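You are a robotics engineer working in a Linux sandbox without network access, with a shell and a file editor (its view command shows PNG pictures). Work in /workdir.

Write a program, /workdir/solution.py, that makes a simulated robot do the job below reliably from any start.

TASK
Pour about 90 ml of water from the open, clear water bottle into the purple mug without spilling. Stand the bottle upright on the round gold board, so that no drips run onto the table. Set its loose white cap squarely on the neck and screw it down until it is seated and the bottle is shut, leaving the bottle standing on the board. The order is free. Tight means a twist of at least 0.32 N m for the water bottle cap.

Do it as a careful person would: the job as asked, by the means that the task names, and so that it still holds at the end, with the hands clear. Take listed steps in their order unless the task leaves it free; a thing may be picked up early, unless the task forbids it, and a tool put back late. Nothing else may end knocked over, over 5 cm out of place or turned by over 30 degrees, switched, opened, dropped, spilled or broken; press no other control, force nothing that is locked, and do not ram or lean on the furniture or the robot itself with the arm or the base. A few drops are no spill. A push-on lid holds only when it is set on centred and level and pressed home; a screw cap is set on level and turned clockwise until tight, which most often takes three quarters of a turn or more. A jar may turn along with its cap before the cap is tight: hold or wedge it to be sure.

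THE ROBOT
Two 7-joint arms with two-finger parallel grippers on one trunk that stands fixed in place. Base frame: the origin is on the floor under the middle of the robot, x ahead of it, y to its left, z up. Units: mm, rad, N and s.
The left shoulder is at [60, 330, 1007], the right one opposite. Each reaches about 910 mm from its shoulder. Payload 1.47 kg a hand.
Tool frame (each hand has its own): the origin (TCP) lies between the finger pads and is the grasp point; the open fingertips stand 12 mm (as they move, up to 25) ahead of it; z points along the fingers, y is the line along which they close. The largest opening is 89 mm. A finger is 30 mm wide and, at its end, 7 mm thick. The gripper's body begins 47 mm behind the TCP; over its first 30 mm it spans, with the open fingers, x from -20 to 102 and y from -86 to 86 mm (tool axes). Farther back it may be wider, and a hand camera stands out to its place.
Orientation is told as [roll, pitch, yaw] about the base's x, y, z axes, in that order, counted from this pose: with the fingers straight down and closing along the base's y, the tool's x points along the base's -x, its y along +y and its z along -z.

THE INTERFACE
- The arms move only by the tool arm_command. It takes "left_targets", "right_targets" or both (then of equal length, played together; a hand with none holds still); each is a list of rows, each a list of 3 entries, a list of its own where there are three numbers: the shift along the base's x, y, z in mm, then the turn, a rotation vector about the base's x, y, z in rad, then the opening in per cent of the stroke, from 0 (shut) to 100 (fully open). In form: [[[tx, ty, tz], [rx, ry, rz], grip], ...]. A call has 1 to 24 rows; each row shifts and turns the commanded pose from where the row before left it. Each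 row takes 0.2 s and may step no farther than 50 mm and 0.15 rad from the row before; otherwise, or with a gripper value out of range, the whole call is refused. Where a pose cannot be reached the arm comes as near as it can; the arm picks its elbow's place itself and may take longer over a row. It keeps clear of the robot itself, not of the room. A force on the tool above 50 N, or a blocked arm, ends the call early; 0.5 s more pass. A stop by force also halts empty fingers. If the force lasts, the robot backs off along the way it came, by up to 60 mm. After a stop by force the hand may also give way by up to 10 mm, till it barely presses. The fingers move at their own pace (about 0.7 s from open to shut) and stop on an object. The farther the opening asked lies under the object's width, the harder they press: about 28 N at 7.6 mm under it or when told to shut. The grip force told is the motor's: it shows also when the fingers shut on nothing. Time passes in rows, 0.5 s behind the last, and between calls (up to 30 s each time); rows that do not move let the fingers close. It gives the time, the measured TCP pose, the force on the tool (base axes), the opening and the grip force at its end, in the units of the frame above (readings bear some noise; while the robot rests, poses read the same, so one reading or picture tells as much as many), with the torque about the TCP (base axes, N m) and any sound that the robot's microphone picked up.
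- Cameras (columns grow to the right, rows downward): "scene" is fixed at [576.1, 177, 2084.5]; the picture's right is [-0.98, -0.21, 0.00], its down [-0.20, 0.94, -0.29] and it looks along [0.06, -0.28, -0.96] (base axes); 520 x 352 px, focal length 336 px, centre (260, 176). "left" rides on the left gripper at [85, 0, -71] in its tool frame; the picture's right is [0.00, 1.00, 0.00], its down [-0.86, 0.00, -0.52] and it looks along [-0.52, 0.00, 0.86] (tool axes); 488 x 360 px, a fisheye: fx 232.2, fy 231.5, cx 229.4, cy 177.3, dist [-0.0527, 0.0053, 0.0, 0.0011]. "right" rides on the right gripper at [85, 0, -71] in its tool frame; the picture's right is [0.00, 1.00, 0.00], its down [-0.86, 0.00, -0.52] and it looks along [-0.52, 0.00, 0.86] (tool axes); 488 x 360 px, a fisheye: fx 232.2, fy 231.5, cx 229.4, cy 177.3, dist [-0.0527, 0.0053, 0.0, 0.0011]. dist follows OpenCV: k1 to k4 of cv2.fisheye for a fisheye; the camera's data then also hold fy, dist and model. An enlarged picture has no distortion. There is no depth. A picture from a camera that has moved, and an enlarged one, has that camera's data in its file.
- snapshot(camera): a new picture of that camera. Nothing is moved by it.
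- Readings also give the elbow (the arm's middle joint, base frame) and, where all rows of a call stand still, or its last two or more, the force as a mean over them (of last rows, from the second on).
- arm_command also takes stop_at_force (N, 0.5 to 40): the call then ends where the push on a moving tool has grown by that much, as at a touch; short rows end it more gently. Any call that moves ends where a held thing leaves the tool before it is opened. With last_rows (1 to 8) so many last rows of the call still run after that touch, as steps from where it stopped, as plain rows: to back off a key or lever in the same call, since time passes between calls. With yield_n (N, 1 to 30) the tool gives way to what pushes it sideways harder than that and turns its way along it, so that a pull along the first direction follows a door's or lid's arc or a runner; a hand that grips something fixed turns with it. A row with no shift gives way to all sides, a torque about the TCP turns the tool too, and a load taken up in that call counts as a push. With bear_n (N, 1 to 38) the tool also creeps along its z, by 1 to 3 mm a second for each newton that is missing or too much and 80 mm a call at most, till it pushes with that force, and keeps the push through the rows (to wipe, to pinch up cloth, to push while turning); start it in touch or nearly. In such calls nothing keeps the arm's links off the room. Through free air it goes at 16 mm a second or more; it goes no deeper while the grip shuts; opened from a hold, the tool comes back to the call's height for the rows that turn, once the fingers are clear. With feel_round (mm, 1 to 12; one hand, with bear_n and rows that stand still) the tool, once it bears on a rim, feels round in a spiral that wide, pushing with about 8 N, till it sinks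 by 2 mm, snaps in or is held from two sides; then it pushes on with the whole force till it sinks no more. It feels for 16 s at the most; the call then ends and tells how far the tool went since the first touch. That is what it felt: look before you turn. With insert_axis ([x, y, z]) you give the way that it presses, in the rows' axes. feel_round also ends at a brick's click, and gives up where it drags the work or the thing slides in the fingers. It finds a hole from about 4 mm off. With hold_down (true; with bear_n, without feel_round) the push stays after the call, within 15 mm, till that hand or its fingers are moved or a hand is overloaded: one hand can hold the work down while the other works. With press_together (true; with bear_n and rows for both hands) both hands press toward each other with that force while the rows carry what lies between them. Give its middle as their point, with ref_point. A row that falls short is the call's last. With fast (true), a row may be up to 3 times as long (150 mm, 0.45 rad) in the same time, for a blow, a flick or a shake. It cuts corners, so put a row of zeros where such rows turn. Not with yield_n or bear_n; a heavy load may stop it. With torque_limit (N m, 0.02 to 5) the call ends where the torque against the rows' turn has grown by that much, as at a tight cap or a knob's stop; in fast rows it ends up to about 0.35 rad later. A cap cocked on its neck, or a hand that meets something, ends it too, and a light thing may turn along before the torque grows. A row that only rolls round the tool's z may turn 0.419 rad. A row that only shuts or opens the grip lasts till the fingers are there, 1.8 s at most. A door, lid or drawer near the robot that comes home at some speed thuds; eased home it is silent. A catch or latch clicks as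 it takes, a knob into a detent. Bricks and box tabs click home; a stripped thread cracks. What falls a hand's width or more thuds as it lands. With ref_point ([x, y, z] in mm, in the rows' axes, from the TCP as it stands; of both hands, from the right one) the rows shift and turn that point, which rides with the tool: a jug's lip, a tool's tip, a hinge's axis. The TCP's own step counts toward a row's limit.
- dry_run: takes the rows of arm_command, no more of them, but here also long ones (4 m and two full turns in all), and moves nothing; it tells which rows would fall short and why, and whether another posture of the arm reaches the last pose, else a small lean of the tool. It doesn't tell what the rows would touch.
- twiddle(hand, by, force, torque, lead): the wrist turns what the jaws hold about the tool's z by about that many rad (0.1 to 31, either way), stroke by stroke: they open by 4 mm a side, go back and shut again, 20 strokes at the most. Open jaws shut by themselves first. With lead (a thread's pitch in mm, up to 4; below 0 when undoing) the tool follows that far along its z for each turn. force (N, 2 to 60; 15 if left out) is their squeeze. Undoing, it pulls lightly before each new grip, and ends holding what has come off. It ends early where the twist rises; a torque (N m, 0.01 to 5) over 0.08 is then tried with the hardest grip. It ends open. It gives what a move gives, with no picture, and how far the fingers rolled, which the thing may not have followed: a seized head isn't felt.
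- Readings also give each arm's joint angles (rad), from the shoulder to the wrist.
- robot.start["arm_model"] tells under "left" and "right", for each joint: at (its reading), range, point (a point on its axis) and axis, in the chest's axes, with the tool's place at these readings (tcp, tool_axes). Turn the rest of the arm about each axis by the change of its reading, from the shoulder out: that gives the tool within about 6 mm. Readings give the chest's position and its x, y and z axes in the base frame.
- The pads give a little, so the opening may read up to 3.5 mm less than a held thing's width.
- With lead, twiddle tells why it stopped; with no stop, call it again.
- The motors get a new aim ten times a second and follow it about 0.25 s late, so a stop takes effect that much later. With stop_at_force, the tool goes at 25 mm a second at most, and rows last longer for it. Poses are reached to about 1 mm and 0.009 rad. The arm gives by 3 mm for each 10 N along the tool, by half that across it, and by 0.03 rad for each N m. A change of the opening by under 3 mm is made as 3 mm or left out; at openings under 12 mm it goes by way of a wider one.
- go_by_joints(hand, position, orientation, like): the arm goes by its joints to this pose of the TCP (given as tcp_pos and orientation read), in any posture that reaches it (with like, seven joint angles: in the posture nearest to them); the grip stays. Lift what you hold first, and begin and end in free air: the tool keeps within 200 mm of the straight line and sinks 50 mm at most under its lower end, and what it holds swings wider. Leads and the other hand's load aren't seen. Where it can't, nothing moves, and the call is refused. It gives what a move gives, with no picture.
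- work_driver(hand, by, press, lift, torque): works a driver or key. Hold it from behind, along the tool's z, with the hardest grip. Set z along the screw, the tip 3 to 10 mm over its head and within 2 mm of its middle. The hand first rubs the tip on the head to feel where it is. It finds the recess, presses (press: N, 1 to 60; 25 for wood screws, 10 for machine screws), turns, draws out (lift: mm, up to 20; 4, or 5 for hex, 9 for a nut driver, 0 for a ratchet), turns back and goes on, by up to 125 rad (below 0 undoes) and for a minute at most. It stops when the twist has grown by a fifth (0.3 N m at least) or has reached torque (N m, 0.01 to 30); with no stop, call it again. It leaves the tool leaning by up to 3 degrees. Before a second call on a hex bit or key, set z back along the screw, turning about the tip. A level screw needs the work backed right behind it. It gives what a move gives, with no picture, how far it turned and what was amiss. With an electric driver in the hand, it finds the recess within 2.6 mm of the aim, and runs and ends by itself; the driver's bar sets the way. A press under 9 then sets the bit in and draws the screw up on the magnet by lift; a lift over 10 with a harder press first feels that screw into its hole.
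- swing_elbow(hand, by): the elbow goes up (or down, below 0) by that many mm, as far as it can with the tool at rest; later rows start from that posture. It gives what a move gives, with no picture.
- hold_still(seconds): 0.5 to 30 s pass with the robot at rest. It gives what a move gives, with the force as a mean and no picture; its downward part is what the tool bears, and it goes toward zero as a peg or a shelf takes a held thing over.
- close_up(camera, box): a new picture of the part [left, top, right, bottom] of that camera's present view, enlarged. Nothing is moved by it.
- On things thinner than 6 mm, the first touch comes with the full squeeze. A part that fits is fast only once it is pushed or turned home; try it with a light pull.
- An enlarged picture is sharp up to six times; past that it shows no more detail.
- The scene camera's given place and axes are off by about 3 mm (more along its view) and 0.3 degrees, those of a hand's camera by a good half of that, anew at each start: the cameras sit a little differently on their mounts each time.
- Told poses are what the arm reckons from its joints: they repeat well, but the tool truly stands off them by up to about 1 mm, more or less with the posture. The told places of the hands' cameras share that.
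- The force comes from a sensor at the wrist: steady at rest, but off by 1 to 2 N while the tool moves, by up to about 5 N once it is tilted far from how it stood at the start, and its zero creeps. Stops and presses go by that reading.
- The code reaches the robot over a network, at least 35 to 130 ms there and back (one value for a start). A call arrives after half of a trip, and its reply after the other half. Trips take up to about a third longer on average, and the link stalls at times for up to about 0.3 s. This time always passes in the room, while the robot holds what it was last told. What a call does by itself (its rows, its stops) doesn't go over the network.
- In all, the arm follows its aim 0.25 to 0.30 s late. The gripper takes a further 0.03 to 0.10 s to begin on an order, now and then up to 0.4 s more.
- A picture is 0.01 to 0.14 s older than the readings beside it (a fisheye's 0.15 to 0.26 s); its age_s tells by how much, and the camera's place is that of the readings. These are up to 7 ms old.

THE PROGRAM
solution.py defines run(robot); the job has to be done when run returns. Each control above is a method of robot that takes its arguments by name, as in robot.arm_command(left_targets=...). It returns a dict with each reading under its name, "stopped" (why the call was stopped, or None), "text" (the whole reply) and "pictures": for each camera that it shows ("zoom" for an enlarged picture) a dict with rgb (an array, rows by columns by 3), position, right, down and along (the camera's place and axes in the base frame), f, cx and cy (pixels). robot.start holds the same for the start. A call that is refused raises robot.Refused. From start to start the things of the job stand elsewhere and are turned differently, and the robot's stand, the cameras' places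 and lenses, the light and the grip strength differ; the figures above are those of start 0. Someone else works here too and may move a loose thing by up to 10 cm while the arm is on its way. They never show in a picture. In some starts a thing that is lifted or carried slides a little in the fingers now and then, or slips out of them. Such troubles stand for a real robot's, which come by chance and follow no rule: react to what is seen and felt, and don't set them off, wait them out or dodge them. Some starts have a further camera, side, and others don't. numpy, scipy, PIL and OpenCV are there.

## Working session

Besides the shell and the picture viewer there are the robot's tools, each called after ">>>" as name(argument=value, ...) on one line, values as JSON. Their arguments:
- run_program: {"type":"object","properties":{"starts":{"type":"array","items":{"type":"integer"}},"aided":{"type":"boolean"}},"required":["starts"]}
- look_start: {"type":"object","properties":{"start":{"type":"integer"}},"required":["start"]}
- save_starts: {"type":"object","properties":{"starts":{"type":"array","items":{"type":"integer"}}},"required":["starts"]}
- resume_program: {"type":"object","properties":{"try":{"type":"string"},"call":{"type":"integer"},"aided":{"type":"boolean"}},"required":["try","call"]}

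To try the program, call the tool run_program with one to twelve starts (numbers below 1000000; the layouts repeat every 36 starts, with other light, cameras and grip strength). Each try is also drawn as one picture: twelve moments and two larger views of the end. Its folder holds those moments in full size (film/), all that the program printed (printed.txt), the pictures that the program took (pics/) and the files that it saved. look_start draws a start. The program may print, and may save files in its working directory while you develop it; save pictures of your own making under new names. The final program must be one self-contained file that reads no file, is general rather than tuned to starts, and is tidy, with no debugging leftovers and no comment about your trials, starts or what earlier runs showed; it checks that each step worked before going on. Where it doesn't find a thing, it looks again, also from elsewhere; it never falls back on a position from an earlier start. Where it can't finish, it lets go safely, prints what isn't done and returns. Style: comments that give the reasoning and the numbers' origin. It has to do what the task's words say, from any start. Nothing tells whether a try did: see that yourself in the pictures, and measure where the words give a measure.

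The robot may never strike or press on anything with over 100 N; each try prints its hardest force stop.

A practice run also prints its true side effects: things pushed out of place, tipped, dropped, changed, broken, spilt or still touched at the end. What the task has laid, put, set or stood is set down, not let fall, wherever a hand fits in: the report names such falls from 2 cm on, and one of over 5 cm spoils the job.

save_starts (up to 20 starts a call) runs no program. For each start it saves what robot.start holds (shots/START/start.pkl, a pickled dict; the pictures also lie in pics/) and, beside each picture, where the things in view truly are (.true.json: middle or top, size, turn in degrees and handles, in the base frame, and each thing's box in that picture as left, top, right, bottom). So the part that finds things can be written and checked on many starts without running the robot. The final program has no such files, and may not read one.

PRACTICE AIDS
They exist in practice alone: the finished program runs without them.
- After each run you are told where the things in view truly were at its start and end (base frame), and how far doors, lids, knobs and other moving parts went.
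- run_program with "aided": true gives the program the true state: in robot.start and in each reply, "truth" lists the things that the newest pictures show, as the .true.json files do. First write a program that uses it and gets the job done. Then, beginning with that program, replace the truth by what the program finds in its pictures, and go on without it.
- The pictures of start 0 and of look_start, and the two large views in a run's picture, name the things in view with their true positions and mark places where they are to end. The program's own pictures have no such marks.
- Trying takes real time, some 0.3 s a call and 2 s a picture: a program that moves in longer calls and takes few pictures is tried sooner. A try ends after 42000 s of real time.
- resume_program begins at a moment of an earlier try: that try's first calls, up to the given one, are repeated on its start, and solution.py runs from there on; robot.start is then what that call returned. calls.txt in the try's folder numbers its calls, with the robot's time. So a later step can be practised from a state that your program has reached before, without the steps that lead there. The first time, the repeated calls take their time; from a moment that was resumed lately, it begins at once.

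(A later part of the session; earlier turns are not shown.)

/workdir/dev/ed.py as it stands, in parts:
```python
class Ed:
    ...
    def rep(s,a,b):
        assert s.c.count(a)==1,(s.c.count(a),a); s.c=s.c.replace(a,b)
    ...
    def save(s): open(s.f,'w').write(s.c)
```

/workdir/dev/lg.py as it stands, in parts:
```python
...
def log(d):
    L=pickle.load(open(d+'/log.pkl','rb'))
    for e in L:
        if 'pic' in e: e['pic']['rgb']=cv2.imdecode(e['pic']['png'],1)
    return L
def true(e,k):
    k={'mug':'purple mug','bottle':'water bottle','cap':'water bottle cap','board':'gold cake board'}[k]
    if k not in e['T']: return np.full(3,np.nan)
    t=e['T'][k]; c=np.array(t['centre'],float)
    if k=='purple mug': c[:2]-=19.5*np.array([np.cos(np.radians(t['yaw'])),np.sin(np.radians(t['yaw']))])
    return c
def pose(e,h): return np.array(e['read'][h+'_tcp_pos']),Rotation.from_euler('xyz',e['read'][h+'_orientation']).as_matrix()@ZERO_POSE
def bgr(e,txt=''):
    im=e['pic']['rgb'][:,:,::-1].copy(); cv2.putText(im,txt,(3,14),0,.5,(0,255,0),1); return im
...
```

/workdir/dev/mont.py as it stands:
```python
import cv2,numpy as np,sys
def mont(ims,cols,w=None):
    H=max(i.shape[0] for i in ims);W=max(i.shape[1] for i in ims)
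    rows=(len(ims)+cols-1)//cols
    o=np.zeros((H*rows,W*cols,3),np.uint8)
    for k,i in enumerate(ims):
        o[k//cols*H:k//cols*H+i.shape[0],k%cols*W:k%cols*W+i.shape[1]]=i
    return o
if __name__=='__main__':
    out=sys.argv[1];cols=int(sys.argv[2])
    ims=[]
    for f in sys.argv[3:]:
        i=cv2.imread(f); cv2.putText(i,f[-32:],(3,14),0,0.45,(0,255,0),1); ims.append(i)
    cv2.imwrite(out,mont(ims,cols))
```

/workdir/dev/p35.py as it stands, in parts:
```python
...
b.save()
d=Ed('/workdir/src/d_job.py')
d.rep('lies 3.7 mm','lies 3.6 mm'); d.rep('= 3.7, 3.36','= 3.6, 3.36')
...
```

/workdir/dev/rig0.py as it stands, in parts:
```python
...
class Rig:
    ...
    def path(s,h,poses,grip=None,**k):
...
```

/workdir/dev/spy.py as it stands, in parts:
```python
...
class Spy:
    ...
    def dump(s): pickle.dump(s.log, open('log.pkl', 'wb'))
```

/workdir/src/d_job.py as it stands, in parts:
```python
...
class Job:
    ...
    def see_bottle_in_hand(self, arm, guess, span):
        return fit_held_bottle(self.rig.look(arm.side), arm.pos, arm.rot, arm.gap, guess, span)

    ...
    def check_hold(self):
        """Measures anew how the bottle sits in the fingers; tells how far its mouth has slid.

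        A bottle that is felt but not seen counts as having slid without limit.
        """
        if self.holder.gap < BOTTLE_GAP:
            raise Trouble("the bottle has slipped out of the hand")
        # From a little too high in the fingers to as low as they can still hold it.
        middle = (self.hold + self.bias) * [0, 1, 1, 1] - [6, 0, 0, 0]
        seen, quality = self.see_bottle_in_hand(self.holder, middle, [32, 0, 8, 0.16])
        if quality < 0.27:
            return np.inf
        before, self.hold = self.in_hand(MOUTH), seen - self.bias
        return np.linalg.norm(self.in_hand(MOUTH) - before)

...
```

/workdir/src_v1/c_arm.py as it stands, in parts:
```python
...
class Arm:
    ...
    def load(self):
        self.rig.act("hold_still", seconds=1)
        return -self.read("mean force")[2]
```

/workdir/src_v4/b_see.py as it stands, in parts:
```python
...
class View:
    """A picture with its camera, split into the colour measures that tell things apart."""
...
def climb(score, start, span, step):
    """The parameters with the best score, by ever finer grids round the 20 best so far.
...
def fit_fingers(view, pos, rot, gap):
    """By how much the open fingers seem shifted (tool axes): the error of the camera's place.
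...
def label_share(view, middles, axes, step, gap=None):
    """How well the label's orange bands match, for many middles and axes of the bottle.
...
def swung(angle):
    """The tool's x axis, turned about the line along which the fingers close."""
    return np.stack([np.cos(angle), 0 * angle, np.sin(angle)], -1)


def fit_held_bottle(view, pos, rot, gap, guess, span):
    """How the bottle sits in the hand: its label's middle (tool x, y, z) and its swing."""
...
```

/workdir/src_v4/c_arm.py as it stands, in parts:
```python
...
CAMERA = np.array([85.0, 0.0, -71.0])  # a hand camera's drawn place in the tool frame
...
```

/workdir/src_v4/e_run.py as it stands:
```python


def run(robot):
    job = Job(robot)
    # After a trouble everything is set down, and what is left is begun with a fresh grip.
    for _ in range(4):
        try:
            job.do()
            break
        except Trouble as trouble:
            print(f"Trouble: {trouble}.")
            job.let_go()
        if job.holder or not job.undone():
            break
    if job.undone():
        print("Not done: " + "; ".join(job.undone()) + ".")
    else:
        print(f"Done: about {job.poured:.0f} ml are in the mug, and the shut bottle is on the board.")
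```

View /tmp/m.png

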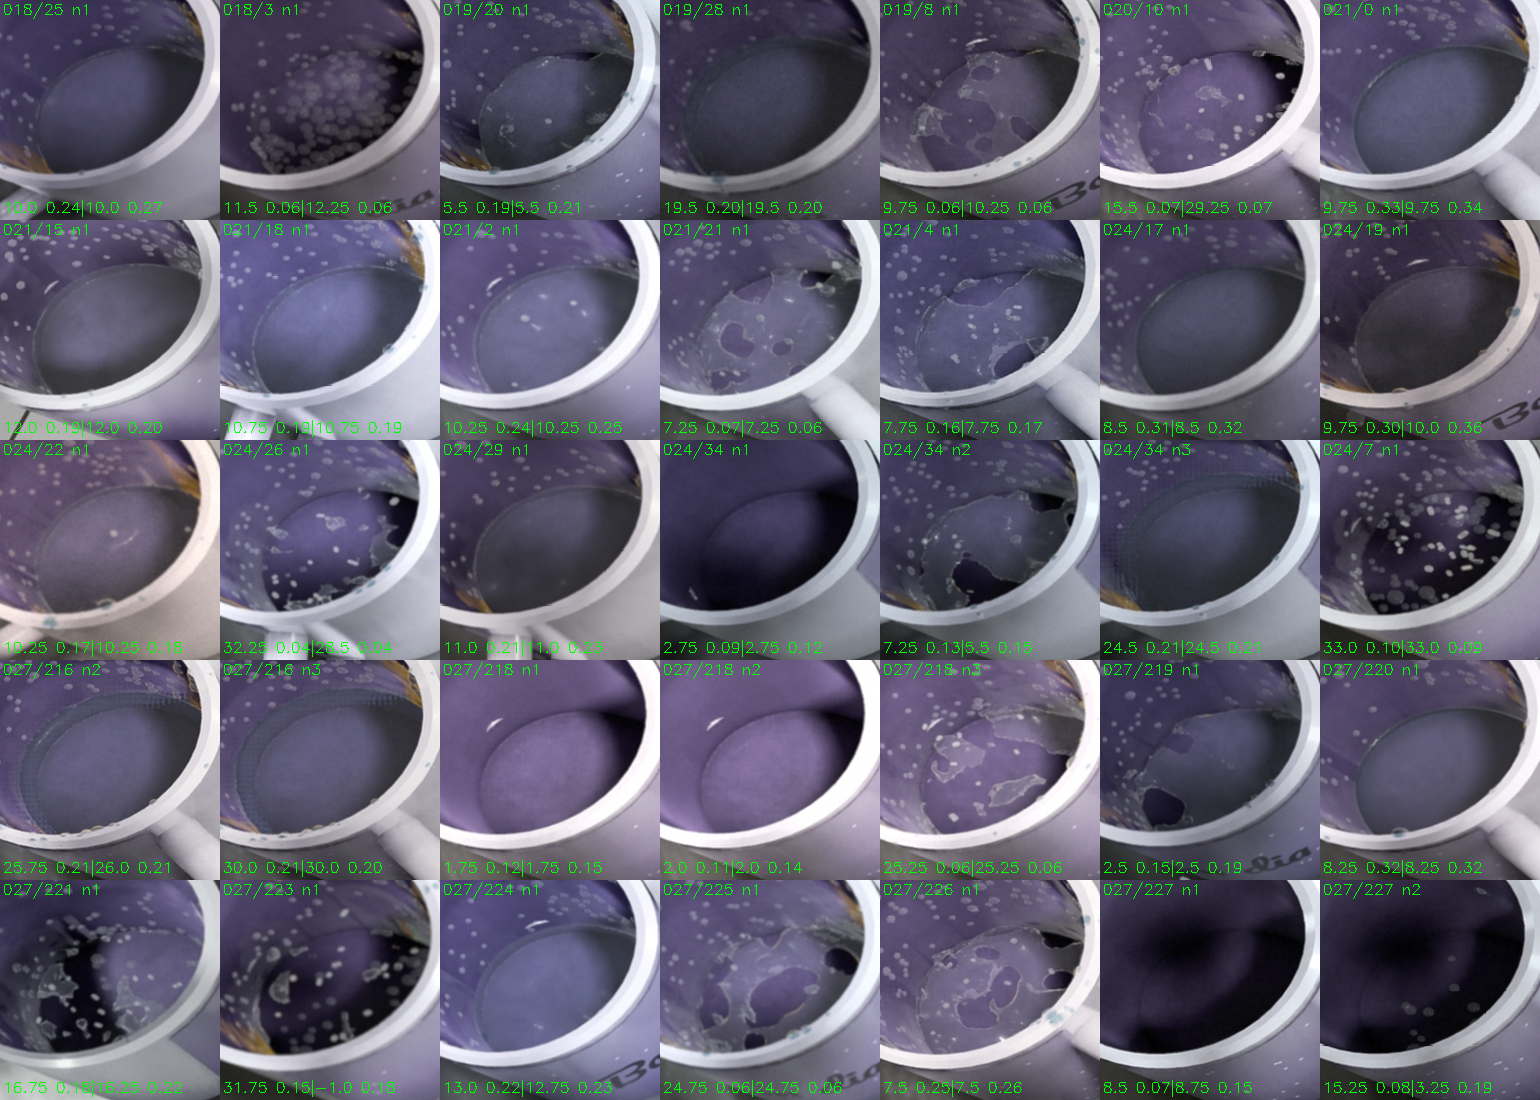

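```bash
cd /workdir; cat > dev/v52.py <<'EOF'
import sys; sys.path.insert(0,'/workdir/dev')
from lg import *
L=log(sys.argv[1]); ims=[]
for i in range(int(sys.argv[2]),int(sys.argv[3])+1):
    e=L[i]; p,R=pose(e,'right'); t=e['T']['water bottle']
    if 'pic' in e and e['name']=='snapshot': ims.append(bgr(e,str(i)))
    print(i,e['t'],e['name'][:8],[x for x in e['stack'] if x not in ('act','command','move','g','call')][:1],p,np.degrees(np.arcsin(R[2,2])).round(1),np.array(e['read']['right_ft_force']),e['read']['right_finger_gap'],true(e,'bottle'),t['tilt'],(e['stopped'] or '')[:20])
cv2.imwrite('/tmp/m.png',mont(ims[:6],3))
EOF
python3 dev/v52.py runs/030_start242 17 33
```

```text
17 20.2 arm_comm ['grip'] [ 655.8  182.6 1010.5] -0.0 [-1.7  0.6  0.6] 59.7 [ 658.  187. 1006.] 0 
18 20.2 snapshot ['look'] [ 655.8  182.6 1010.5] -0.0 [-1.7  0.6  0.6] 59.7 [ 658.  187. 1006.] 0 
19 22.4 arm_comm ['shift'] [ 655.5  183.2 1037.8] -0.0 [-1.8  0.9  3. ] 58.5 [ 654.  180. 1007.] 4 
20 22.4 snapshot ['look'] [ 655.5  183.2 1037.8] -0.0 [-1.8  0.9  3. ] 58.5 [ 654.  180. 1007.] 4 
21 25.0 arm_comm ['touch'] [ 647.9  163.9 1060.1] 11.2 [-1.2  1.1 -2.5] 58.5 [ 649.  166. 1029.] 15 
22 25.0 snapshot ['look'] [ 647.9  163.9 1060.1] 11.2 [-1.2  1.1 -2.5] 58.5 [ 649.  166. 1029.] 15 
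23 27.5 arm_comm ['touch'] [ 642.7  155.6 1036.6] 19.0 [-1.5  0.9 -1.5] 58.5 [ 645.  161. 1007.] 23 stopped in row 8 (ri
24 28.6 arm_comm ['grip'] [ 642.7  155.5 1036.6] 19.0 [-1.3  0.9  0.9] 88.9 [ 646.  155. 1005.] 26 
25 31.9 arm_comm ['grasp_bottle'] [ 581.7   12.4 1173.5] 0.0 [-1.   0.8  0.4] 88.9 [ 662.  200. 1006.] 0 
26 31.9 snapshot ['look'] [ 581.7   12.4 1173.5] 0.0 [-1.   0.8  0.4] 88.9 [ 662.  200. 1006.] 0 
27 31.9 snapshot ['look'] [ 581.7   12.4 1173.5] 0.0 [-1.   0.8  0.4] 88.9 [ 662.  200. 1006.] 0 
28 31.9 close_up ['look_closely'] [ 581.7   12.4 1173.5] 0.0 [-1.   0.8  0.4] 88.9 [ 662.  200. 1006.] 0 
29 31.9 close_up ['look_closely'] [ 581.7   12.4 1173.5] 0.0 [-1.   0.8  0.4] 88.9 [ 662.  200. 1006.] 0 
30 31.9 dry_run ['reaches'] [ 581.7   12.4 1173.5] 0.0 [-1.   0.8  0.4] 88.9 [ 662.  200. 1006.] 0 
31 33.5 arm_comm ['grasp_bottle'] [ 588.    24.4 1173.6] 0.0 [-1.2  0.7  0.4] 88.9 [ 662.  200. 1006.] 0 
32 33.5 snapshot ['look'] [ 588.    24.4 1173.6] 0.0 [-1.2  0.7  0.4] 88.9 [ 662.  200. 1006.] 0 
33 36.0 arm_comm ['grasp_bottle'] [ 632.5  129.9 1074.4] 0.0 [-1.1  0.7  0.2] 88.9 [ 662.  200. 1006.] 0 
```

View /tmp/m.png

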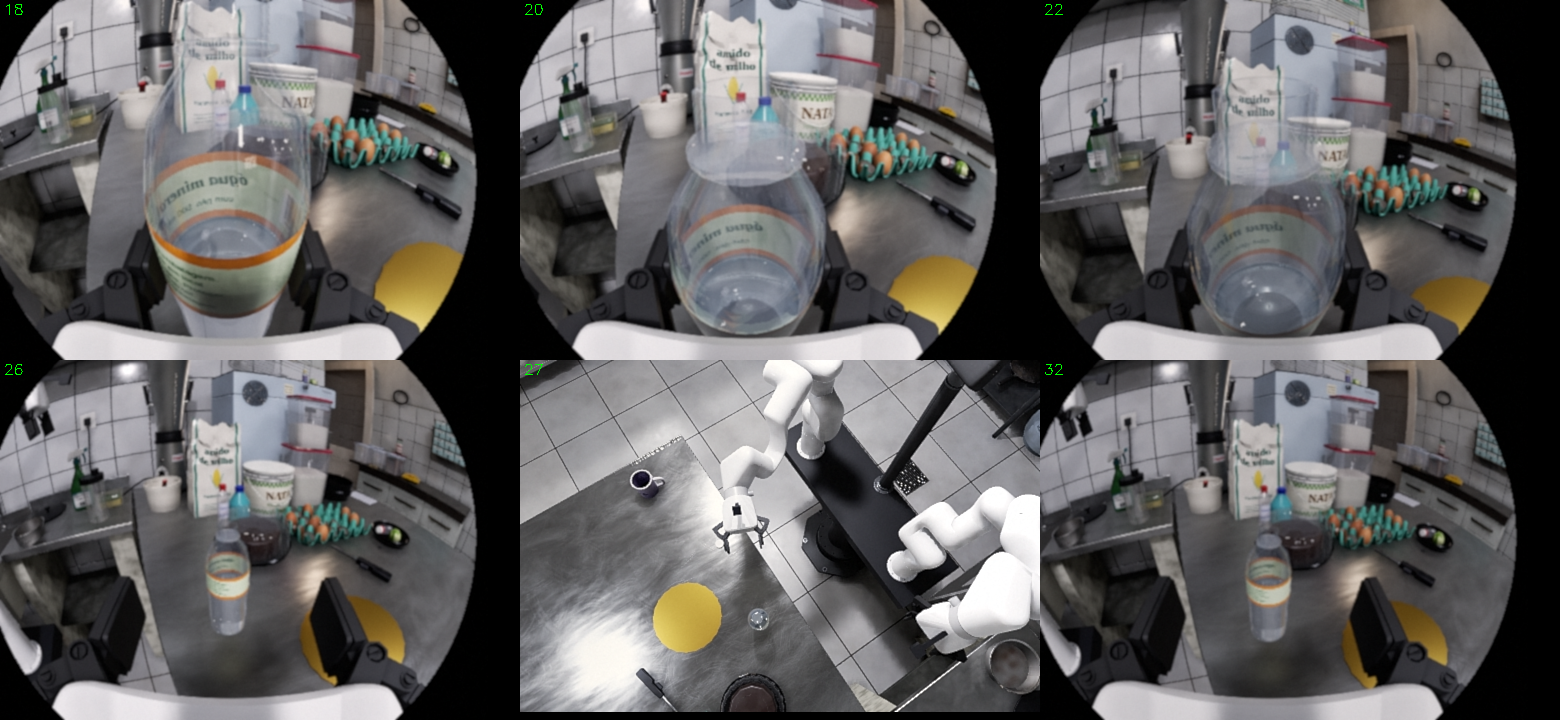

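```bash
cd /workdir; ls runs/030_start242/pics | head -8; cat runs/030_start242/pics/$(ls runs/030_start242/pics | head -1); grep -l "mount(" dev/*.py | head; nproc
```

```text
000_left.json
000_left.png
000_right.json
000_right.png
000_scene.json
000_scene.png
004_right.json
004_right.png
{"position": [188.6, 532.5, 1366.5], "right": [0.0032, 1.0, 0.0], "down": [0.8568, -0.0028, 0.5157], "along": [0.5157, -0.0016, -0.8568], "f": 232.2, "cx": 229.4, "cy": 177.3, "fy": 231.5, "dist": [-0.0527, 0.0053, 0.0, 0.0011], "model": "fisheye", "age_s": 0.172}dev/lg.py
dev/v13.py
dev/v14.py
dev/v34.py
dev/v35.py
dev/v36.py
dev/w1.py
dev/w3.py
dev/w5.py
dev/w6.py
2
```

```bash
cd /workdir; cat dev/v34.py | head -30; cat > dev/v53.py <<'EOF'
# collect held-bottle pictures with truth
import sys; sys.path.insert(0,'/workdir/dev')
from lg import *
out=[]
for d in sorted(glob.glob('runs/02[1-9]*')+glob.glob('runs/03*')):
    try: L=pickle.load(open(d+'/log.pkl','rb'))
    except Exception: continue
    if not L or not isinstance(L[0],dict) or not L[0]['T']: continue
    c=json.load(open(d+'/pics/000_right.json')); c['rgb']=cv2.imread(d+'/pics/000_right.png')[:,:,::-1]
    ax=np.array([c[k] for k in('right','down','along')])
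    # tool pose from the camera's data
    A=np.array([[0,1,0],[-0.8568,0,-0.5157],[-0.5157,0,0.8568]])
    R=ax.T@A; 
    e0=L[0]; m=None
    first=[e for e in L if e['name']=='go_by_joints'][:1]
    if not first or first[0]['args']['hand']!='left': continue
    p,R=pose(first[0],'right'); v=View(c,p+R@CAMERA); dd,q=fit_fingers(v,p,R,88.8); m=CAMERA-dd*(q>.45)
    bias=None; seenx=set()
    for i,e in enumerate(L):
        if e['name']=='snapshot' and e['args']['camera']=='right' and 'see_bottle_in_hand' in e['stack'] and e['read']['right_finger_gap']>55.5:
            p,R=pose(e,'right'); t=R.T@(true(e,'bottle')-p); tilt=e['T']['water bottle']['tilt']
            key=tuple((t/3).round())
            if key in seenx and t[0]>-20: continue
            seenx.add(key)
            out.append(dict(d=d,i=i,pic=e['pic'],p=p,R=R,m=m,t=t,tilt=tilt,gap=e['read']['right_finger_gap'],pitch=np.degrees(np.arcsin(R[2,2])),lvl=R[2,0]))
pickle.dump(out,open('/tmp/held.pkl','wb'))
x=np.array([o['t'][0] for o in out]); print(len(out),np.histogram(x,[-60,-45,-40,-35,-30,-25,-20,-15,-10,0,10])[0])
EOF
python3 dev/v53.py
```

```text
import sys; sys.path.insert(0,'/workdir/dev')
from lg import *
L=log(sys.argv[1]); ims=[]
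st=pickle.load(open(f"shots/{sys.argv[1].split('start')[1]}/start.pkl",'rb')); m=mount(st,'right')
for i,e in enumerate(L):
    if e['name']=='snapshot' and 'see_bottle_in_hand' in e['stack'] and e['args']['camera']=='right':
        p,R=pose(e,'right'); v=view(e,'right',m)
        h,q=fit_held_bottle(v,p,R,e['read']['right_finger_gap'],[9,0,4,0],[32,0,8,0.16])
        t=e['T']['water bottle']
        print(i,e['stack'][3:5],h[:3],'sw%.1f'%np.degrees(h[3]),'q%.2f'%q,'true',R.T@(true(e,'bottle')-p),'tilt',t['tilt'],'handpitch%.1f'%np.degrees(np.arcsin(R[2,2])))
        if str(i) in sys.argv[2:]: ims.append(bgr(e,str(i)))
if ims: cv2.imwrite('/tmp/m.png',np.hstack(ims))
416 [  2   0  13  25  38  43  31  45 214   1]
```

```bash
cd /workdir; cat > dev/v54.py <<'EOF'
import sys; sys.path.insert(0,'/workdir/dev')
from lg import *
O=pickle.load(open('/tmp/held.pkl','rb'))
O=[o for o in O if o['t'][0]<-24 or (o['tilt']>=3 and o['lvl']>0.9995)]
print(len(O))
res=[]
for o in O:
    o['pic']['rgb']=cv2.imdecode(o['pic']['png'],1)
    v=View(o['pic'],o['p']+o['R']@o['m']); row=[]
    for k in (0,2,5):
        def score(tr,step): return label_share(v,o['p']+tr[:,:3]@o['R'].T,swung(tr[:,3])@o['R'].T,step,o['gap'])-k*tr[:,3]**2
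        h,q=climb(score,[9,0,4,0],[32,2,8,0.16],[2,2,2,0.04])
        e=h[:3]-19.3*swung(h[3])-o['t']; row+=[np.degrees(h[3]),np.hypot(e[0],e[2]),q*100]
    res.append([o['t'][0],o['t'][2],o['tilt'],o['pitch']]+row); o['row']=res[-1]
res=np.array(res); pickle.dump(res,open('/tmp/res.pkl','wb'))
for o in sorted(O,key=lambda o:o['t'][0]):
    r=o['row']
    if r[0]<-36 or max(r[5],r[8],r[11])>3.5 or abs(abs(r[7])-r[2])>2.5 and o['lvl']>0.9995: print(o['d'][5:].ljust(13),str(o['i']).rjust(3),' '.join('%5.1f'%x+(' |' if j in(3,6,9) else '') for j,x in enumerate(r)))
EOF
time python3 dev/v54.py
```

```text
93
027_start226  151 -61.7   2.5   5.0   0.5 |   5.7  40.7  13.0 |   0.1  33.1  11.5 |   0.1  33.1  11.5
027_start226  138 -49.4   3.6   6.0   0.0 |   4.7  33.6  15.5 |   2.0  34.6  14.4 |   1.9  34.6  14.0
027_start226  149 -49.2   3.9   5.0  -0.0 |  -3.0   6.6  17.6 |  -6.8   8.1  18.8 |  -2.8   6.6  16.4
029_start233  109 -39.5   6.1   1.0  -9.1 |  -9.8   1.9  21.7 |  -2.6  11.2  19.8 |  -2.5  11.4  19.2
030_start245  172 -39.5   3.1   1.0  -6.3 |  -6.9   2.1  23.9 |  -6.4   2.7  21.3 |  -0.5   8.0  21.0
027_start226   38 -39.4  -0.9   0.0  -4.3 |  -4.0   2.4  34.7 |  -3.7   3.0  33.8 |  -2.8   4.3  32.6
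027_start226   35 -38.9  -1.5   1.0  -3.3 |  -4.4   0.9  32.6 |  -4.2   1.4  31.5 |   0.2   8.6  31.2
027_start227   35 -38.1   4.7   2.0   0.4 |  -1.1   1.7  52.7 |  -1.1   1.7  52.6 |  -0.9   2.0  52.5
027_start227   38 -38.1   5.0   0.0  -1.3 |  -1.2   1.7  56.4 |  -1.2   1.7  56.3 |  -1.2   1.7  56.2
025_start25   109 -36.7   2.7   0.0  -5.2 |  -4.9   1.4  41.7 |  -4.5   2.2  40.4 |  -4.2   2.6  38.6
025_start25    94 -36.2   2.9   4.0  -1.6 |  -5.1   0.9  38.6 |  -4.9   1.3  37.1 |  -4.7   1.6  35.0
025_start25   106 -36.2   3.1   0.0  -5.3 |  -5.2   0.8  37.5 |  -5.1   1.0  35.9 |   0.4   9.9  34.4
027_start221  166 -35.3   4.7   2.0  -7.4 |  -5.5   8.9  24.4 |  -4.1  12.0  22.8 |  -3.7  11.6  21.5
029_start233  106 -35.0   5.8   2.0  -7.3 |  -9.3   1.5  31.6 |  -9.0   2.1  26.4 |  -4.1  10.8  21.6
027_start221   89 -34.9   4.8   2.0  -4.6 |  -6.1   1.8  35.0 |  -5.9   1.9  32.8 |   1.4  10.7  30.4
030_start245  169 -34.8   3.0   1.0  -5.2 |  -6.1   1.7  32.1 |  -0.4   8.1  30.5 |  -0.4   8.1  30.5
027_start221  169 -34.5   3.8   3.0  -6.9 |  -9.1   0.9  24.8 |  -4.2  10.8  19.8 |  -0.6  13.2  19.1
027_start218   95 -31.6   3.8   0.0  -6.6 |  -6.2   1.0  35.8 |  -0.2   9.0  33.7 |  -0.2   9.0  33.7
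030_start242   20 -30.8  -3.5   4.0  -0.0 |   5.5  15.3  33.0 |   3.1  10.8  32.3 |  -0.7   3.3  31.8
024_start24   106 -29.8   1.3   4.0  -5.5 |  -9.5   0.8  30.6 |  -0.6  16.0  25.5 |  -0.6  16.0  25.4
024_start24    94 -29.0   0.0   6.0   0.0 |  -5.7   1.9  36.5 |  -5.5   2.0  34.6 |   1.9  13.4  33.7
024_start24   109 -29.0   1.4   0.0  -9.3 |  -9.2   1.3  27.4 |  -8.4   2.1  22.7 |   0.0  16.5  21.6
029_start233   94 -28.6   4.9   3.0  -4.8 |  -8.1   0.6  41.6 |  -7.9   0.9  37.7 |  -1.3  11.5  34.9
030_start251  115 -27.5   3.9   0.0  -7.6 |  -6.7   1.4  34.9 |  -6.6   1.6  32.2 |   0.9  11.0  29.4
024_start24    79 -27.1   2.8   1.0  -7.7 |  -8.5   1.2  33.5 |  -0.6  13.2  29.3 |  -0.6  13.2  29.3
030_start251  112 -26.7   4.5   1.0  -5.9 |  -6.9   0.9  38.4 |  -6.7   1.1  35.6 |   0.6  10.6  33.3
021_start15    80 -26.4  -1.5   0.0  -6.6 |  -6.7   1.3  36.3 |  -0.4   9.6  35.5 |  -0.4   9.6  35.5
027_start217  165 -25.8   5.1   0.0  -8.8 |  -9.4   0.5  33.4 |  -9.0   1.2  28.4 |  -2.6  11.2  27.2
027_start217  163 -25.8   5.0  10.0   0.8 |  -9.2   0.7  33.6 |  -8.7   1.5  28.7 |  -2.4  11.2  25.9
030_start237   90 -25.3   4.1   1.0  -7.7 |  -7.9   0.8  36.9 |  -7.2   2.0  33.4 |  -0.7  11.7  29.5
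030_start237   87 -25.2   4.5   1.0  -7.1 |  -7.7   1.2  37.0 |  -0.9  11.4  33.6 |  -0.9  11.4  33.6
real	0m36.102s
user	0m34.394s
sys	0m2.459s
```

```bash
cd /workdir; cat > dev/v54.py <<'EOF'
import sys; sys.path.insert(0,'/workdir/dev')
from lg import *
O=pickle.load(open('/tmp/held.pkl','rb'))
for o in O:
    o['pic']['rgb']=cv2.imdecode(o['pic']['png'],1)
    v=View(o['pic'],o['p']+o['R']@o['m']); row=[]
    for c,s in ((0,0.16),(-0.12,0.12)):
        h,q=fit_held_bottle(v,o['p'],o['R'],o['gap'],[9,0,4,c],[32,0,8,s])
        e=h[:3]-19.3*swung(h[3])-o['t']; row+=[h[0],np.degrees(h[3]),np.hypot(e[0],e[2]),q*100]
    o['row']=[o['t'][0],o['t'][2],o['tilt'],o['pitch']]+row; del o['pic']
res=np.array([o['row'] for o in O]); pickle.dump(res,open('/tmp/res.pkl','wb'))
g=res[:,7]>45; print('swing pct',np.percentile(res[g,5],[0,1,10,50,90,99,100]))
for lo,hi in ((-10,10),(-15,-10),(-20,-15),(-25,-20),(-30,-25),(-40,-30)):
    k=(res[:,0]>lo)&(res[:,0]<=hi); print(lo,hi,k.sum(),'q',np.percentile(res[k,11],[0,5,50]),'e',np.percentile(res[k,10],[50,95,100]))
for o in sorted(O,key=lambda o:o['t'][0]):
    r=o['row']
    if r[10]>3.5 or abs(r[5]-r[9])>1 or (r[11]<45 and r[0]>-22): print(o['d'][5:].ljust(13),str(o['i']).rjust(3),' '.join('%5.1f'%x+(' |' if j in(3,7) else '') for j,x in enumerate(r)))
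EOF
time python3 dev/v54.py
```

```text
swing pct [-8.2 -6.7 -4.1 -0.4  0.3  1.4  2.2]
-10 10 215 q [61.2 67.7 71.2] e [  0.7   1.6 495.1]
-15 -10 45 q [57.  61.1 67.3] e [1.2 2.  2.3]
-20 -15 31 q [40.2 45.4 62.5] e [1.4 2.3 2.9]
-25 -20 43 q [38.2 43.4 56.6] e [1.2 2.4 2.6]
-30 -25 38 q [27.3 33.  46.7] e [1.4 2.1 2.3]
-40 -30 38 q [21.6 24.2 39.4] e [ 1.3  3.6 10.1]
027_start226  151 -61.7   2.5   5.0   0.5 |  -2.1   5.8  40.5  12.8 |  -9.5   0.1  33.0  11.4
027_start226  138 -49.4   3.6   6.0   0.0 |   2.8   4.6  33.4  15.3 | -24.9  -6.8   7.5  16.3
027_start226  149 -49.2   3.9   5.0  -0.0 | -24.9  -3.1   6.5  17.6 | -24.4  -6.8   8.6  21.5
027_start221  166 -35.3   4.7   2.0  -7.4 | -21.8  -5.7   9.0  24.3 | -21.8  -5.7   9.0  24.3
030_start242   20 -30.8  -3.5   4.0  -0.0 | -20.7   5.5  15.2  32.9 | -17.6   2.2  10.1  32.2
024_start24    64 -21.6   3.2   1.0  -6.7 |  -2.6  -7.3   1.6  44.9 |  -2.6  -7.3   1.6  44.9
024_start24    76 -21.4   2.7   0.0  -7.2 |  -2.8  -7.5   0.9  44.1 |  -2.8  -7.5   0.9  44.1
027_start216   43 -16.5   7.4   2.0 -12.0 |  -1.2  -9.2   7.8  35.1 |   3.2 -13.1   1.6  40.2
027_start216   46 -16.0   7.4   0.0 -13.2 |  -1.4  -9.0   8.4  34.1 |   2.9 -13.4   1.0  40.7
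024_start17   143  -6.6 -489.2   1.0   0.0 |   2.1  -2.1 492.5  61.7 |   2.1  -2.1 492.5  61.7
022_start18    68  -5.3 -439.6   0.0  -0.0 |  15.4  -0.2 444.5  74.0 |  15.4  -0.2 444.5  74.0
021_start0     79   5.3 -493.1   1.0   1.0 |  10.1  -1.1 495.1  72.7 |  10.1  -1.1 495.1  72.7
021_start0     81  71.7 -520.3   1.0  -1.3 |  10.2  -1.2 528.4  70.9 |  10.2  -1.2 528.4  70.9
024_start17   146  77.1 -496.8   1.0  -1.5 |   2.0  -2.0 508.7  61.7 |   2.0  -2.0 508.7  61.7
022_start18    71 107.1 -440.1   0.0   0.3 |  15.4  -0.4 459.0  73.0 |  15.4  -0.4 459.0  73.0
real	0m35.695s
user	0m35.450s
sys	0m1.253s
```

```bash
cd /workdir; cat > /tmp/e.py <<'EOF'
import sys; sys.path.insert(0,'dev')
from ed import Ed
e=Ed('src/d_job.py')
e.rep('''        # From a little too high in the fingers to as low as they can still hold it.
        middle = (self.hold + self.bias) * [0, 1, 1, 1] - [6, 0, 0, 0]
        seen, quality = self.see_bottle_in_hand(self.holder, middle, [32, 0, 8, 0.16])
''','''        # Only what gravity can bring about is tried, since a low label is half hidden and would fit
        # false swings too: a slide down to the shoulder, and a swing of the top toward the hand,
        # which is never pitched other than down.
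        seen, quality = self.see_bottle_in_hand(self.holder, self.bias + [-6, 0, 2, -0.12], [32, 0, 10, 0.12])
''')
e.save()
EOF
python3 /tmp/e.py; awk 'length>110' src/*.py; cat src/a_head.py src/b_see.py src/c_arm.py src/d_job.py src/e_run.py > solution.py; python3 -m py_compile solution.py; python3 -m pyflakes solution.py 2>&1 | head; cp -r src src_v5; grep -n "def run" -B4 solution.py
```

```text
python3.13: No module named pyflakes
1375-                 (self.on_board, "the bottle does not stand on the board"))
1376-        return [text for done, text in steps if not done]
1377-
1378-
1379:def run(robot):
```

>>> run_program(starts=[360,363,365,367,370,375,379,383,385,388,391,394])

```text
start 360: the program ran to its end; ended at 177 s after 112 calls; force stops 0; side effects: none; picture: runs/031_start360/film.png
truly, at the start (base frame, mm): water bottle middle [520.0, 235.0, 1006.0], turned -71.0 degrees; purple mug middle [606.0, -446.0, 946.0], turned -161.0 degrees; gold cake board middle [867.0, -63.0, 901.0], turned 20.0 degrees; water bottle cap middle [588.0, -118.0, 907.0], turned 0.0 degrees
truly, at the end (base frame, mm): water bottle middle [869.0, -60.0, 1009.0], turned -110.0 degrees; purple mug middle [606.0, -446.0, 946.0], turned -161.0 degrees; gold cake board middle [867.0, -63.0, 901.0], turned 20.0 degrees; water bottle cap middle [869.0, -60.0, 1110.0], turned 78.0 degrees; shaker lid middle [335.0, 780.0, 1093.0], turned 0.0 degrees; shaker cup middle [335.0, 780.0, 1005.0], turned 0.0 degrees
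truly, parts that move: gas lighter trigger slides from 0 (shut) to 6 (open) mm: -0 at the start, -0 to -0 on the way, -0 at the end
Done: about 87 ml are in the mug, and the shut bottle is on the board.

start 363: the program ran to its end; ended at 196 s after 119 calls; force stops 0; side effects: none; picture: runs/031_start363/film.png
truly, at the start (base frame, mm): water bottle middle [705.0, 263.0, 1006.0], turned 88.0 degrees; purple mug middle [675.0, -356.0, 946.0], turned -61.0 degrees; gold cake board middle [778.0, 79.0, 901.0], turned 175.0 degrees; shaker lid middle [335.0, 830.0, 1093.0], turned 0.0 degrees; shaker cup middle [335.0, 830.0, 1005.0], turned 0.0 degrees; sanitiser spray trigger middle [282.0, 1000.0, 1145.0], turned to -0.0 degrees (shut 0.0, open 20.0); sanitiser spray middle [245.0, 1000.0, 1055.0], turned -180.0 degrees; sponge middle [375.0, 955.0, 940.0]; soap dish middle [375.0, 955.0, 947.0], turned 0.0 degrees; red spatula middle [602.0, 846.0, 971.0], turned 0.0 degrees
truly, at the end (base frame, mm): water bottle middle [772.0, 80.0, 1009.0], turned 79.0 degrees; purple mug middle [675.0, -356.0, 946.0], turned -61.0 degrees; gold cake board middle [778.0, 79.0, 901.0], turned 175.0 degrees; water bottle cap middle [772.0, 80.0, 1110.0], turned 90.0 degrees; shaker lid middle [335.0, 830.0, 1093.0], turned 0.0 degrees
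truly, parts that move: sanitiser spray trigger turns from 0 (shut) to 20 (open) degrees: -0 at the start, -0 to -0 on the way, -0 at the end; gas lighter trigger slides from 0 (shut) to 6 (open) mm: -0 at the start, -0 to -0 on the way, -0 at the end
Done: about 92 ml are in the mug, and the shut bottle is on the board.

start 365: the program ran to its end; ended at 280 s after 225 calls; force stops 0; side effects: none; picture: runs/031_start365/film.png
truly, at the start (base frame, mm): water bottle middle [914.0, 169.0, 1006.0], turned 122.0 degrees; purple mug middle [333.0, -92.0, 946.0], turned 156.0 degrees; gold cake board middle [897.0, -124.0, 901.0], turned -39.0 degrees; water bottle cap middle [544.0, 137.0, 907.0], turned -45.0 degrees
truly, at the end (base frame, mm): water bottle middle [896.0, -128.0, 1009.0], turned 65.0 degrees; purple mug middle [333.0, -92.0, 946.0], turned 156.0 degrees; gold cake board middle [897.0, -124.0, 901.0], turned -39.0 degrees; water bottle cap middle [896.0, -128.0, 1110.0], turned 6.0 degrees
truly, parts that move: gas lighter trigger slides from 0 (shut) to 6 (open) mm: -0 at the start, -0 to -0 on the way, -0 at the end
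Done: about 90 ml are in the mug, and the shut bottle is on the board.

start 367: the program ran to its end; ended at 175 s after 112 calls; force stops 0; side effects: none; picture: runs/031_start367/film.png
truly, at the start (base frame, mm): water bottle middle [597.0, 143.0, 1006.0], turned -10.0 degrees; purple mug middle [739.0, -191.0, 946.0], turned 63.0 degrees; gold cake board middle [814.0, 26.0, 901.0], turned 178.0 degrees; water bottle cap middle [638.0, -68.0, 907.0], turned 0.0 degrees
truly, at the end (base frame, mm): water bottle middle [813.0, 24.0, 1009.0], turned -44.0 degrees; purple mug middle [739.0, -191.0, 946.0], turned 63.0 degrees; gold cake board middle [814.0, 26.0, 901.0], turned 178.0 degrees; water bottle cap middle [813.0, 24.0, 1110.0], turned 60.0 degrees; shaker lid middle [385.0, 830.0, 1093.0], turned 0.0 degrees
truly, parts that move: gas lighter trigger slides from 0 (shut) to 6 (open) mm: -0 at the start, -0 to -0 on the way, -0 at the end
Done: about 90 ml are in the mug, and the shut bottle is on the board.

start 370: the program ran to its end; ended at 312 s after 226 calls; force stops 0; side effects: none; picture: runs/031_start370/film.png
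truly, at the start (base frame, mm): water bottle middle [580.0, 161.0, 1006.0], turned -133.0 degrees; purple mug middle [564.0, -497.0, 946.0], turned -153.0 degrees; gold cake board middle [854.0, -59.0, 901.0], turned -108.0 degrees
truly, at the end (base frame, mm): water bottle middle [853.0, -55.0, 1009.0], turned -160.0 degrees; purple mug middle [564.0, -497.0, 946.0], turned -153.0 degrees; gold cake board middle [854.0, -59.0, 901.0], turned -108.0 degrees; water bottle cap middle [853.0, -55.0, 1110.0], turned 91.0 degrees; shaker lid middle [335.0, 780.0, 1093.0], turned 0.0 degrees; shaker cup middle [335.0, 780.0, 1005.0], turned 0.0 degrees
truly, parts that move: gas lighter trigger slides from 0 (shut) to 6 (open) mm: -0 at the start, -0 to -0 on the way, -0 at the end
Done: about 85 ml are in the mug, and the shut bottle is on the board.

start 375: the program ran to its end; ended at 175 s after 110 calls; force stops 0; side effects: none; picture: runs/031_start375/film.png
truly, at the start (base frame, mm): water bottle middle [699.0, 218.0, 1006.0], turned 58.0 degrees; purple mug middle [473.0, -173.0, 946.0], turned 71.0 degrees; gold cake board middle [901.0, -58.0, 901.0], turned -78.0 degrees; water bottle cap middle [538.0, -68.0, 907.0], turned 0.0 degrees
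truly, at the end (base frame, mm): water bottle middle [888.0, -65.0, 1009.0], turned 33.0 degrees; purple mug middle [473.0, -173.0, 946.0], turned 71.0 degrees; gold cake board middle [901.0, -58.0, 901.0], turned -79.0 degrees; water bottle cap middle [888.0, -65.0, 1110.0], turned 11.0 degrees; shaker lid middle [285.0, 830.0, 1093.0], turned 0.0 degrees
truly, parts that move: gas lighter trigger slides from 0 (shut) to 6 (open) mm: -0 at the start, -0 to -0 on the way, -0 at the end
Done: about 85 ml are in the mug, and the shut bottle is on the board.

start 379: the program ran to its end; ended at 223 s after 185 calls; force stops 0; side effects: none; picture: runs/031_start379/film.png
truly, at the start (base frame, mm): water bottle middle [581.0, 421.0, 1006.0], turned 117.0 degrees; purple mug middle [678.0, -242.0, 946.0], turned 11.0 degrees; gold cake board middle [613.0, 132.0, 901.0], turned 127.0 degrees; water bottle cap middle [588.0, -68.0, 907.0], turned 0.0 degrees
truly, at the end (base frame, mm): water bottle middle [616.0, 133.0, 1009.0], turned 91.0 degrees; purple mug middle [678.0, -242.0, 946.0], turned 11.0 degrees; gold cake board middle [613.0, 132.0, 901.0], turned 127.0 degrees; water bottle cap middle [616.0, 133.0, 1110.0], turned 110.0 degrees; shaker lid middle [335.0, 830.0, 1093.0], turned 0.0 degrees
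truly, parts that move: gas lighter trigger slides from 0 (shut) to 6 (open) mm: -0 at the start, -0 to -0 on the way, -0 at the end
Done: about 85 ml are in the mug, and the shut bottle is on the board.

start 383: the program ran to its end; ended at 266 s after 218 calls; force stops 0; side effects: none; picture: runs/031_start383/film.png
truly, at the start (base frame, mm): water bottle middle [823.0, 276.0, 1006.0], turned 139.0 degrees; purple mug middle [803.0, -243.0, 946.0], turned -96.0 degrees; gold cake board middle [843.0, 72.0, 901.0], turned -8.0 degrees
truly, at the end (base frame, mm): water bottle middle [829.0, 63.0, 1009.0], turned 105.0 degrees; purple mug middle [803.0, -243.0, 946.0], turned -96.0 degrees; gold cake board middle [843.0, 72.0, 901.0], turned -8.0 degrees; water bottle cap middle [829.0, 63.0, 1110.0], turned 72.0 degrees; shaker lid middle [385.0, 830.0, 1093.0], turned 0.0 degrees
truly, parts that move: gas lighter trigger slides from 0 (shut) to 6 (open) mm: -0 at the start, -0 to -0 on the way, -0 at the end
Done: about 88 ml are in the mug, and the shut bottle is on the board.

start 385: the program ran to its end; ended at 230 s after 189 calls; force stops 0; side effects: none; picture: runs/031_start385/film.png
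truly, at the start (base frame, mm): water bottle middle [808.0, 214.0, 1006.0], turned -155.0 degrees; purple mug middle [555.0, -284.0, 946.0], turned 131.0 degrees; gold cake board middle [821.0, -76.0, 901.0], turned 156.0 degrees; shaker lid middle [335.0, 780.0, 1093.0], turned 0.0 degrees; shaker cup middle [335.0, 780.0, 1005.0], turned 0.0 degrees; sanitiser spray trigger middle [282.0, 950.0, 1145.0], turned to -0.0 degrees (shut 0.0, open 20.0); water bottle cap middle [588.0, -118.0, 907.0], turned 0.0 degrees; sponge middle [375.0, 905.0, 940.0]; soap dish middle [375.0, 905.0, 947.0], turned 0.0 degrees; sanitiser spray middle [245.0, 950.0, 1055.0], turned -180.0 degrees; red spatula middle [602.0, 796.0, 971.0], turned 0.0 degrees; icing tub middle [602.0, 820.0, 952.0], turned 0.0 degrees
truly, at the end (base frame, mm): water bottle middle [816.0, -52.0, 1009.0], turned 151.0 degrees; purple mug middle [555.0, -284.0, 946.0], turned 131.0 degrees; gold cake board middle [821.0, -76.0, 901.0], turned 156.0 degrees; water bottle cap middle [816.0, -52.0, 1110.0], turned 63.0 degrees; shaker lid middle [335.0, 780.0, 1093.0], turned 0.0 degrees; shaker cup middle [335.0, 780.0, 1005.0], turned 0.0 degrees
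truly, parts that move: sanitiser spray trigger turns from 0 (shut) to 20 (open) degrees: -0 at the start, -0 to -0 on the way, -0 at the end; gas lighter trigger slides from 0 (shut) to 6 (open) mm: -0 at the start, -0 to -0 on the way, -0 at the end
Done: about 91 ml are in the mug, and the shut bottle is on the board.

start 388: the program ran to its end; ended at 228 s after 127 calls; force stops 0; side effects: none; picture: runs/031_start388/film.png
truly, at the start (base frame, mm): water bottle middle [526.0, 236.0, 1006.0], turned -89.0 degrees; purple mug middle [594.0, -357.0, 946.0], turned -82.0 degrees; gold cake board middle [925.0, -156.0, 901.0], turned 178.0 degrees
truly, at the end (base frame, mm): water bottle middle [866.0, -120.0, 1009.0], turned -137.0 degrees; purple mug middle [594.0, -357.0, 946.0], turned -82.0 degrees; gold cake board middle [925.0, -156.0, 901.0], turned 178.0 degrees; water bottle cap middle [866.0, -120.0, 1110.0], turned 66.0 degrees
truly, parts that move: gas lighter trigger slides from 0 (shut) to 6 (open) mm: -0 at the start, -0 to -0 on the way, -0 at the end
Done: about 89 ml are in the mug, and the shut bottle is on the board.

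start 391: the program ran to its end; ended at 181 s after 115 calls; force stops 0; side effects: none; picture: runs/031_start391/film.png
truly, at the start (base frame, mm): water bottle middle [614.0, 55.0, 1006.0], turned 2.0 degrees; purple mug middle [528.0, -254.0, 946.0], turned -171.0 degrees; gold cake board middle [803.0, 13.0, 901.0], turned -179.0 degrees; water bottle cap middle [538.0, -68.0, 907.0], turned 0.0 degrees
truly, at the end (base frame, mm): water bottle middle [800.0, 29.0, 1009.0], turned -22.0 degrees; purple mug middle [528.0, -254.0, 946.0], turned -171.0 degrees; gold cake board middle [803.0, 13.0, 901.0], turned -179.0 degrees; water bottle cap middle [800.0, 29.0, 1110.0], turned 74.0 degrees
truly, parts that move: gas lighter trigger slides from 0 (shut) to 6 (open) mm: -0 at the start, -0 to -0 on the way, -0 at the end
Done: about 85 ml are in the mug, and the shut bottle is on the board.

start 394: the program ran to its end; ended at 210 s after 140 calls; force stops 0; side effects: none; picture: runs/031_start394/film.png
truly, at the start (base frame, mm): water bottle middle [519.0, 287.0, 1006.0], turned -162.0 degrees; purple mug middle [683.0, -374.0, 946.0], turned 102.0 degrees; gold cake board middle [878.0, -62.0, 901.0], turned -18.0 degrees; water bottle cap middle [538.0, -118.0, 907.0], turned 0.0 degrees
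truly, at the end (base frame, mm): water bottle middle [872.0, -64.0, 1009.0], turned 163.0 degrees; purple mug middle [683.0, -374.0, 946.0], turned 102.0 degrees; gold cake board middle [878.0, -62.0, 901.0], turned -18.0 degrees; water bottle cap middle [872.0, -64.0, 1110.0], turned 70.0 degrees
truly, parts that move: gas lighter trigger slides from 0 (shut) to 6 (open) mm: -0 at the start, -0 to -0 on the way, -0 at the end
Done: about 89 ml are in the mug, and the shut bottle is on the board.
```

```bash
cd /workdir; ls runs/031_start360 runs/031_start360/film; ls runs/031_start360/pics | tr '\n' ' ' | cut -c1-900; echo; grep -n -i "twiddle" runs/031_*/calls.txt | cut -c1-260; head -5 runs/031_start360/calls.txt | cut -c1-200; cat runs/031_start360/printed.txt
```

```text
runs/031_start360:
calls.txt
film
film.png
pics
printed.txt
solution.py

runs/031_start360/film:
00_0s.png
01_6s.png
02_26s.png
03_37s.png
04_52s.png
05_76s.png
06_86s.png
07_102s.png
08_114s.png
09_148s.png
10_170s.png
11_177s.png
000_left.json 000_left.png 000_right.json 000_right.png 000_scene.json 000_scene.png 000_side.json 000_side.png 004_right.json 004_right.png 005_scene.json 005_scene.png 006_zoom.json 006_zoom.png 007_zoom.json 007_zoom.png 008_zoom.json 008_zoom.png 009_zoom.json 009_zoom.png 012_right.json 012_right.png 015_right.json 015_right.png 017_right.json 017_right.png 022_right.json 022_right.png 024_right.json 024_right.png 032_right.json 032_right.png 034_right.json 034_right.png 035_zoom.json 035_zoom.png 038_right.json 038_right.png 044_right.json 044_right.png 045_zoom.json 045_zoom.png 048_right.json 048_right.png 054_right.json 054_right.png 055_zoom.json 055_zoom.png 058_right.json 058_right.png 064_right.json 064_right.png 065_zoom.json 065_zoom.png 069_right.json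 069_right.png 070_scene.json 070_scene.png 071_zoom.json 071_zoom.png 074_left.json 074_left.png 076_zoom.json 076_zoom.pn

runs/031_start360/calls.txt:87:87 147.7 s twiddle
runs/031_start363/calls.txt:94:94 165.4 s twiddle
runs/031_start365/calls.txt:201:201 250.1 s twiddle
runs/031_start367/calls.txt:87:87 145.3 s twiddle
runs/031_start370/calls.txt:201:201 281.8 s twiddle
runs/031_start375/calls.txt:86:86 145.6 s twiddle
runs/031_start379/calls.txt:160:160 194.2 s twiddle
runs/031_start383/calls.txt:193:193 236.7 s twiddle
runs/031_start385/calls.txt:160:160 199.6 s twiddle
runs/031_start388/calls.txt:96:96 187.0 s twiddle
runs/031_start391/calls.txt:85:85 143.7 s twiddle
runs/031_start394/calls.txt:115:115 179.6 s twiddle
1 3.2 s go_by_joints
2 5.4 s go_by_joints
3 5.4 s snapshot
4 5.5 s snapshot
5 5.7 s close_up
Done: about 87 ml are in the mug, and the shut bottle is on the board.
```

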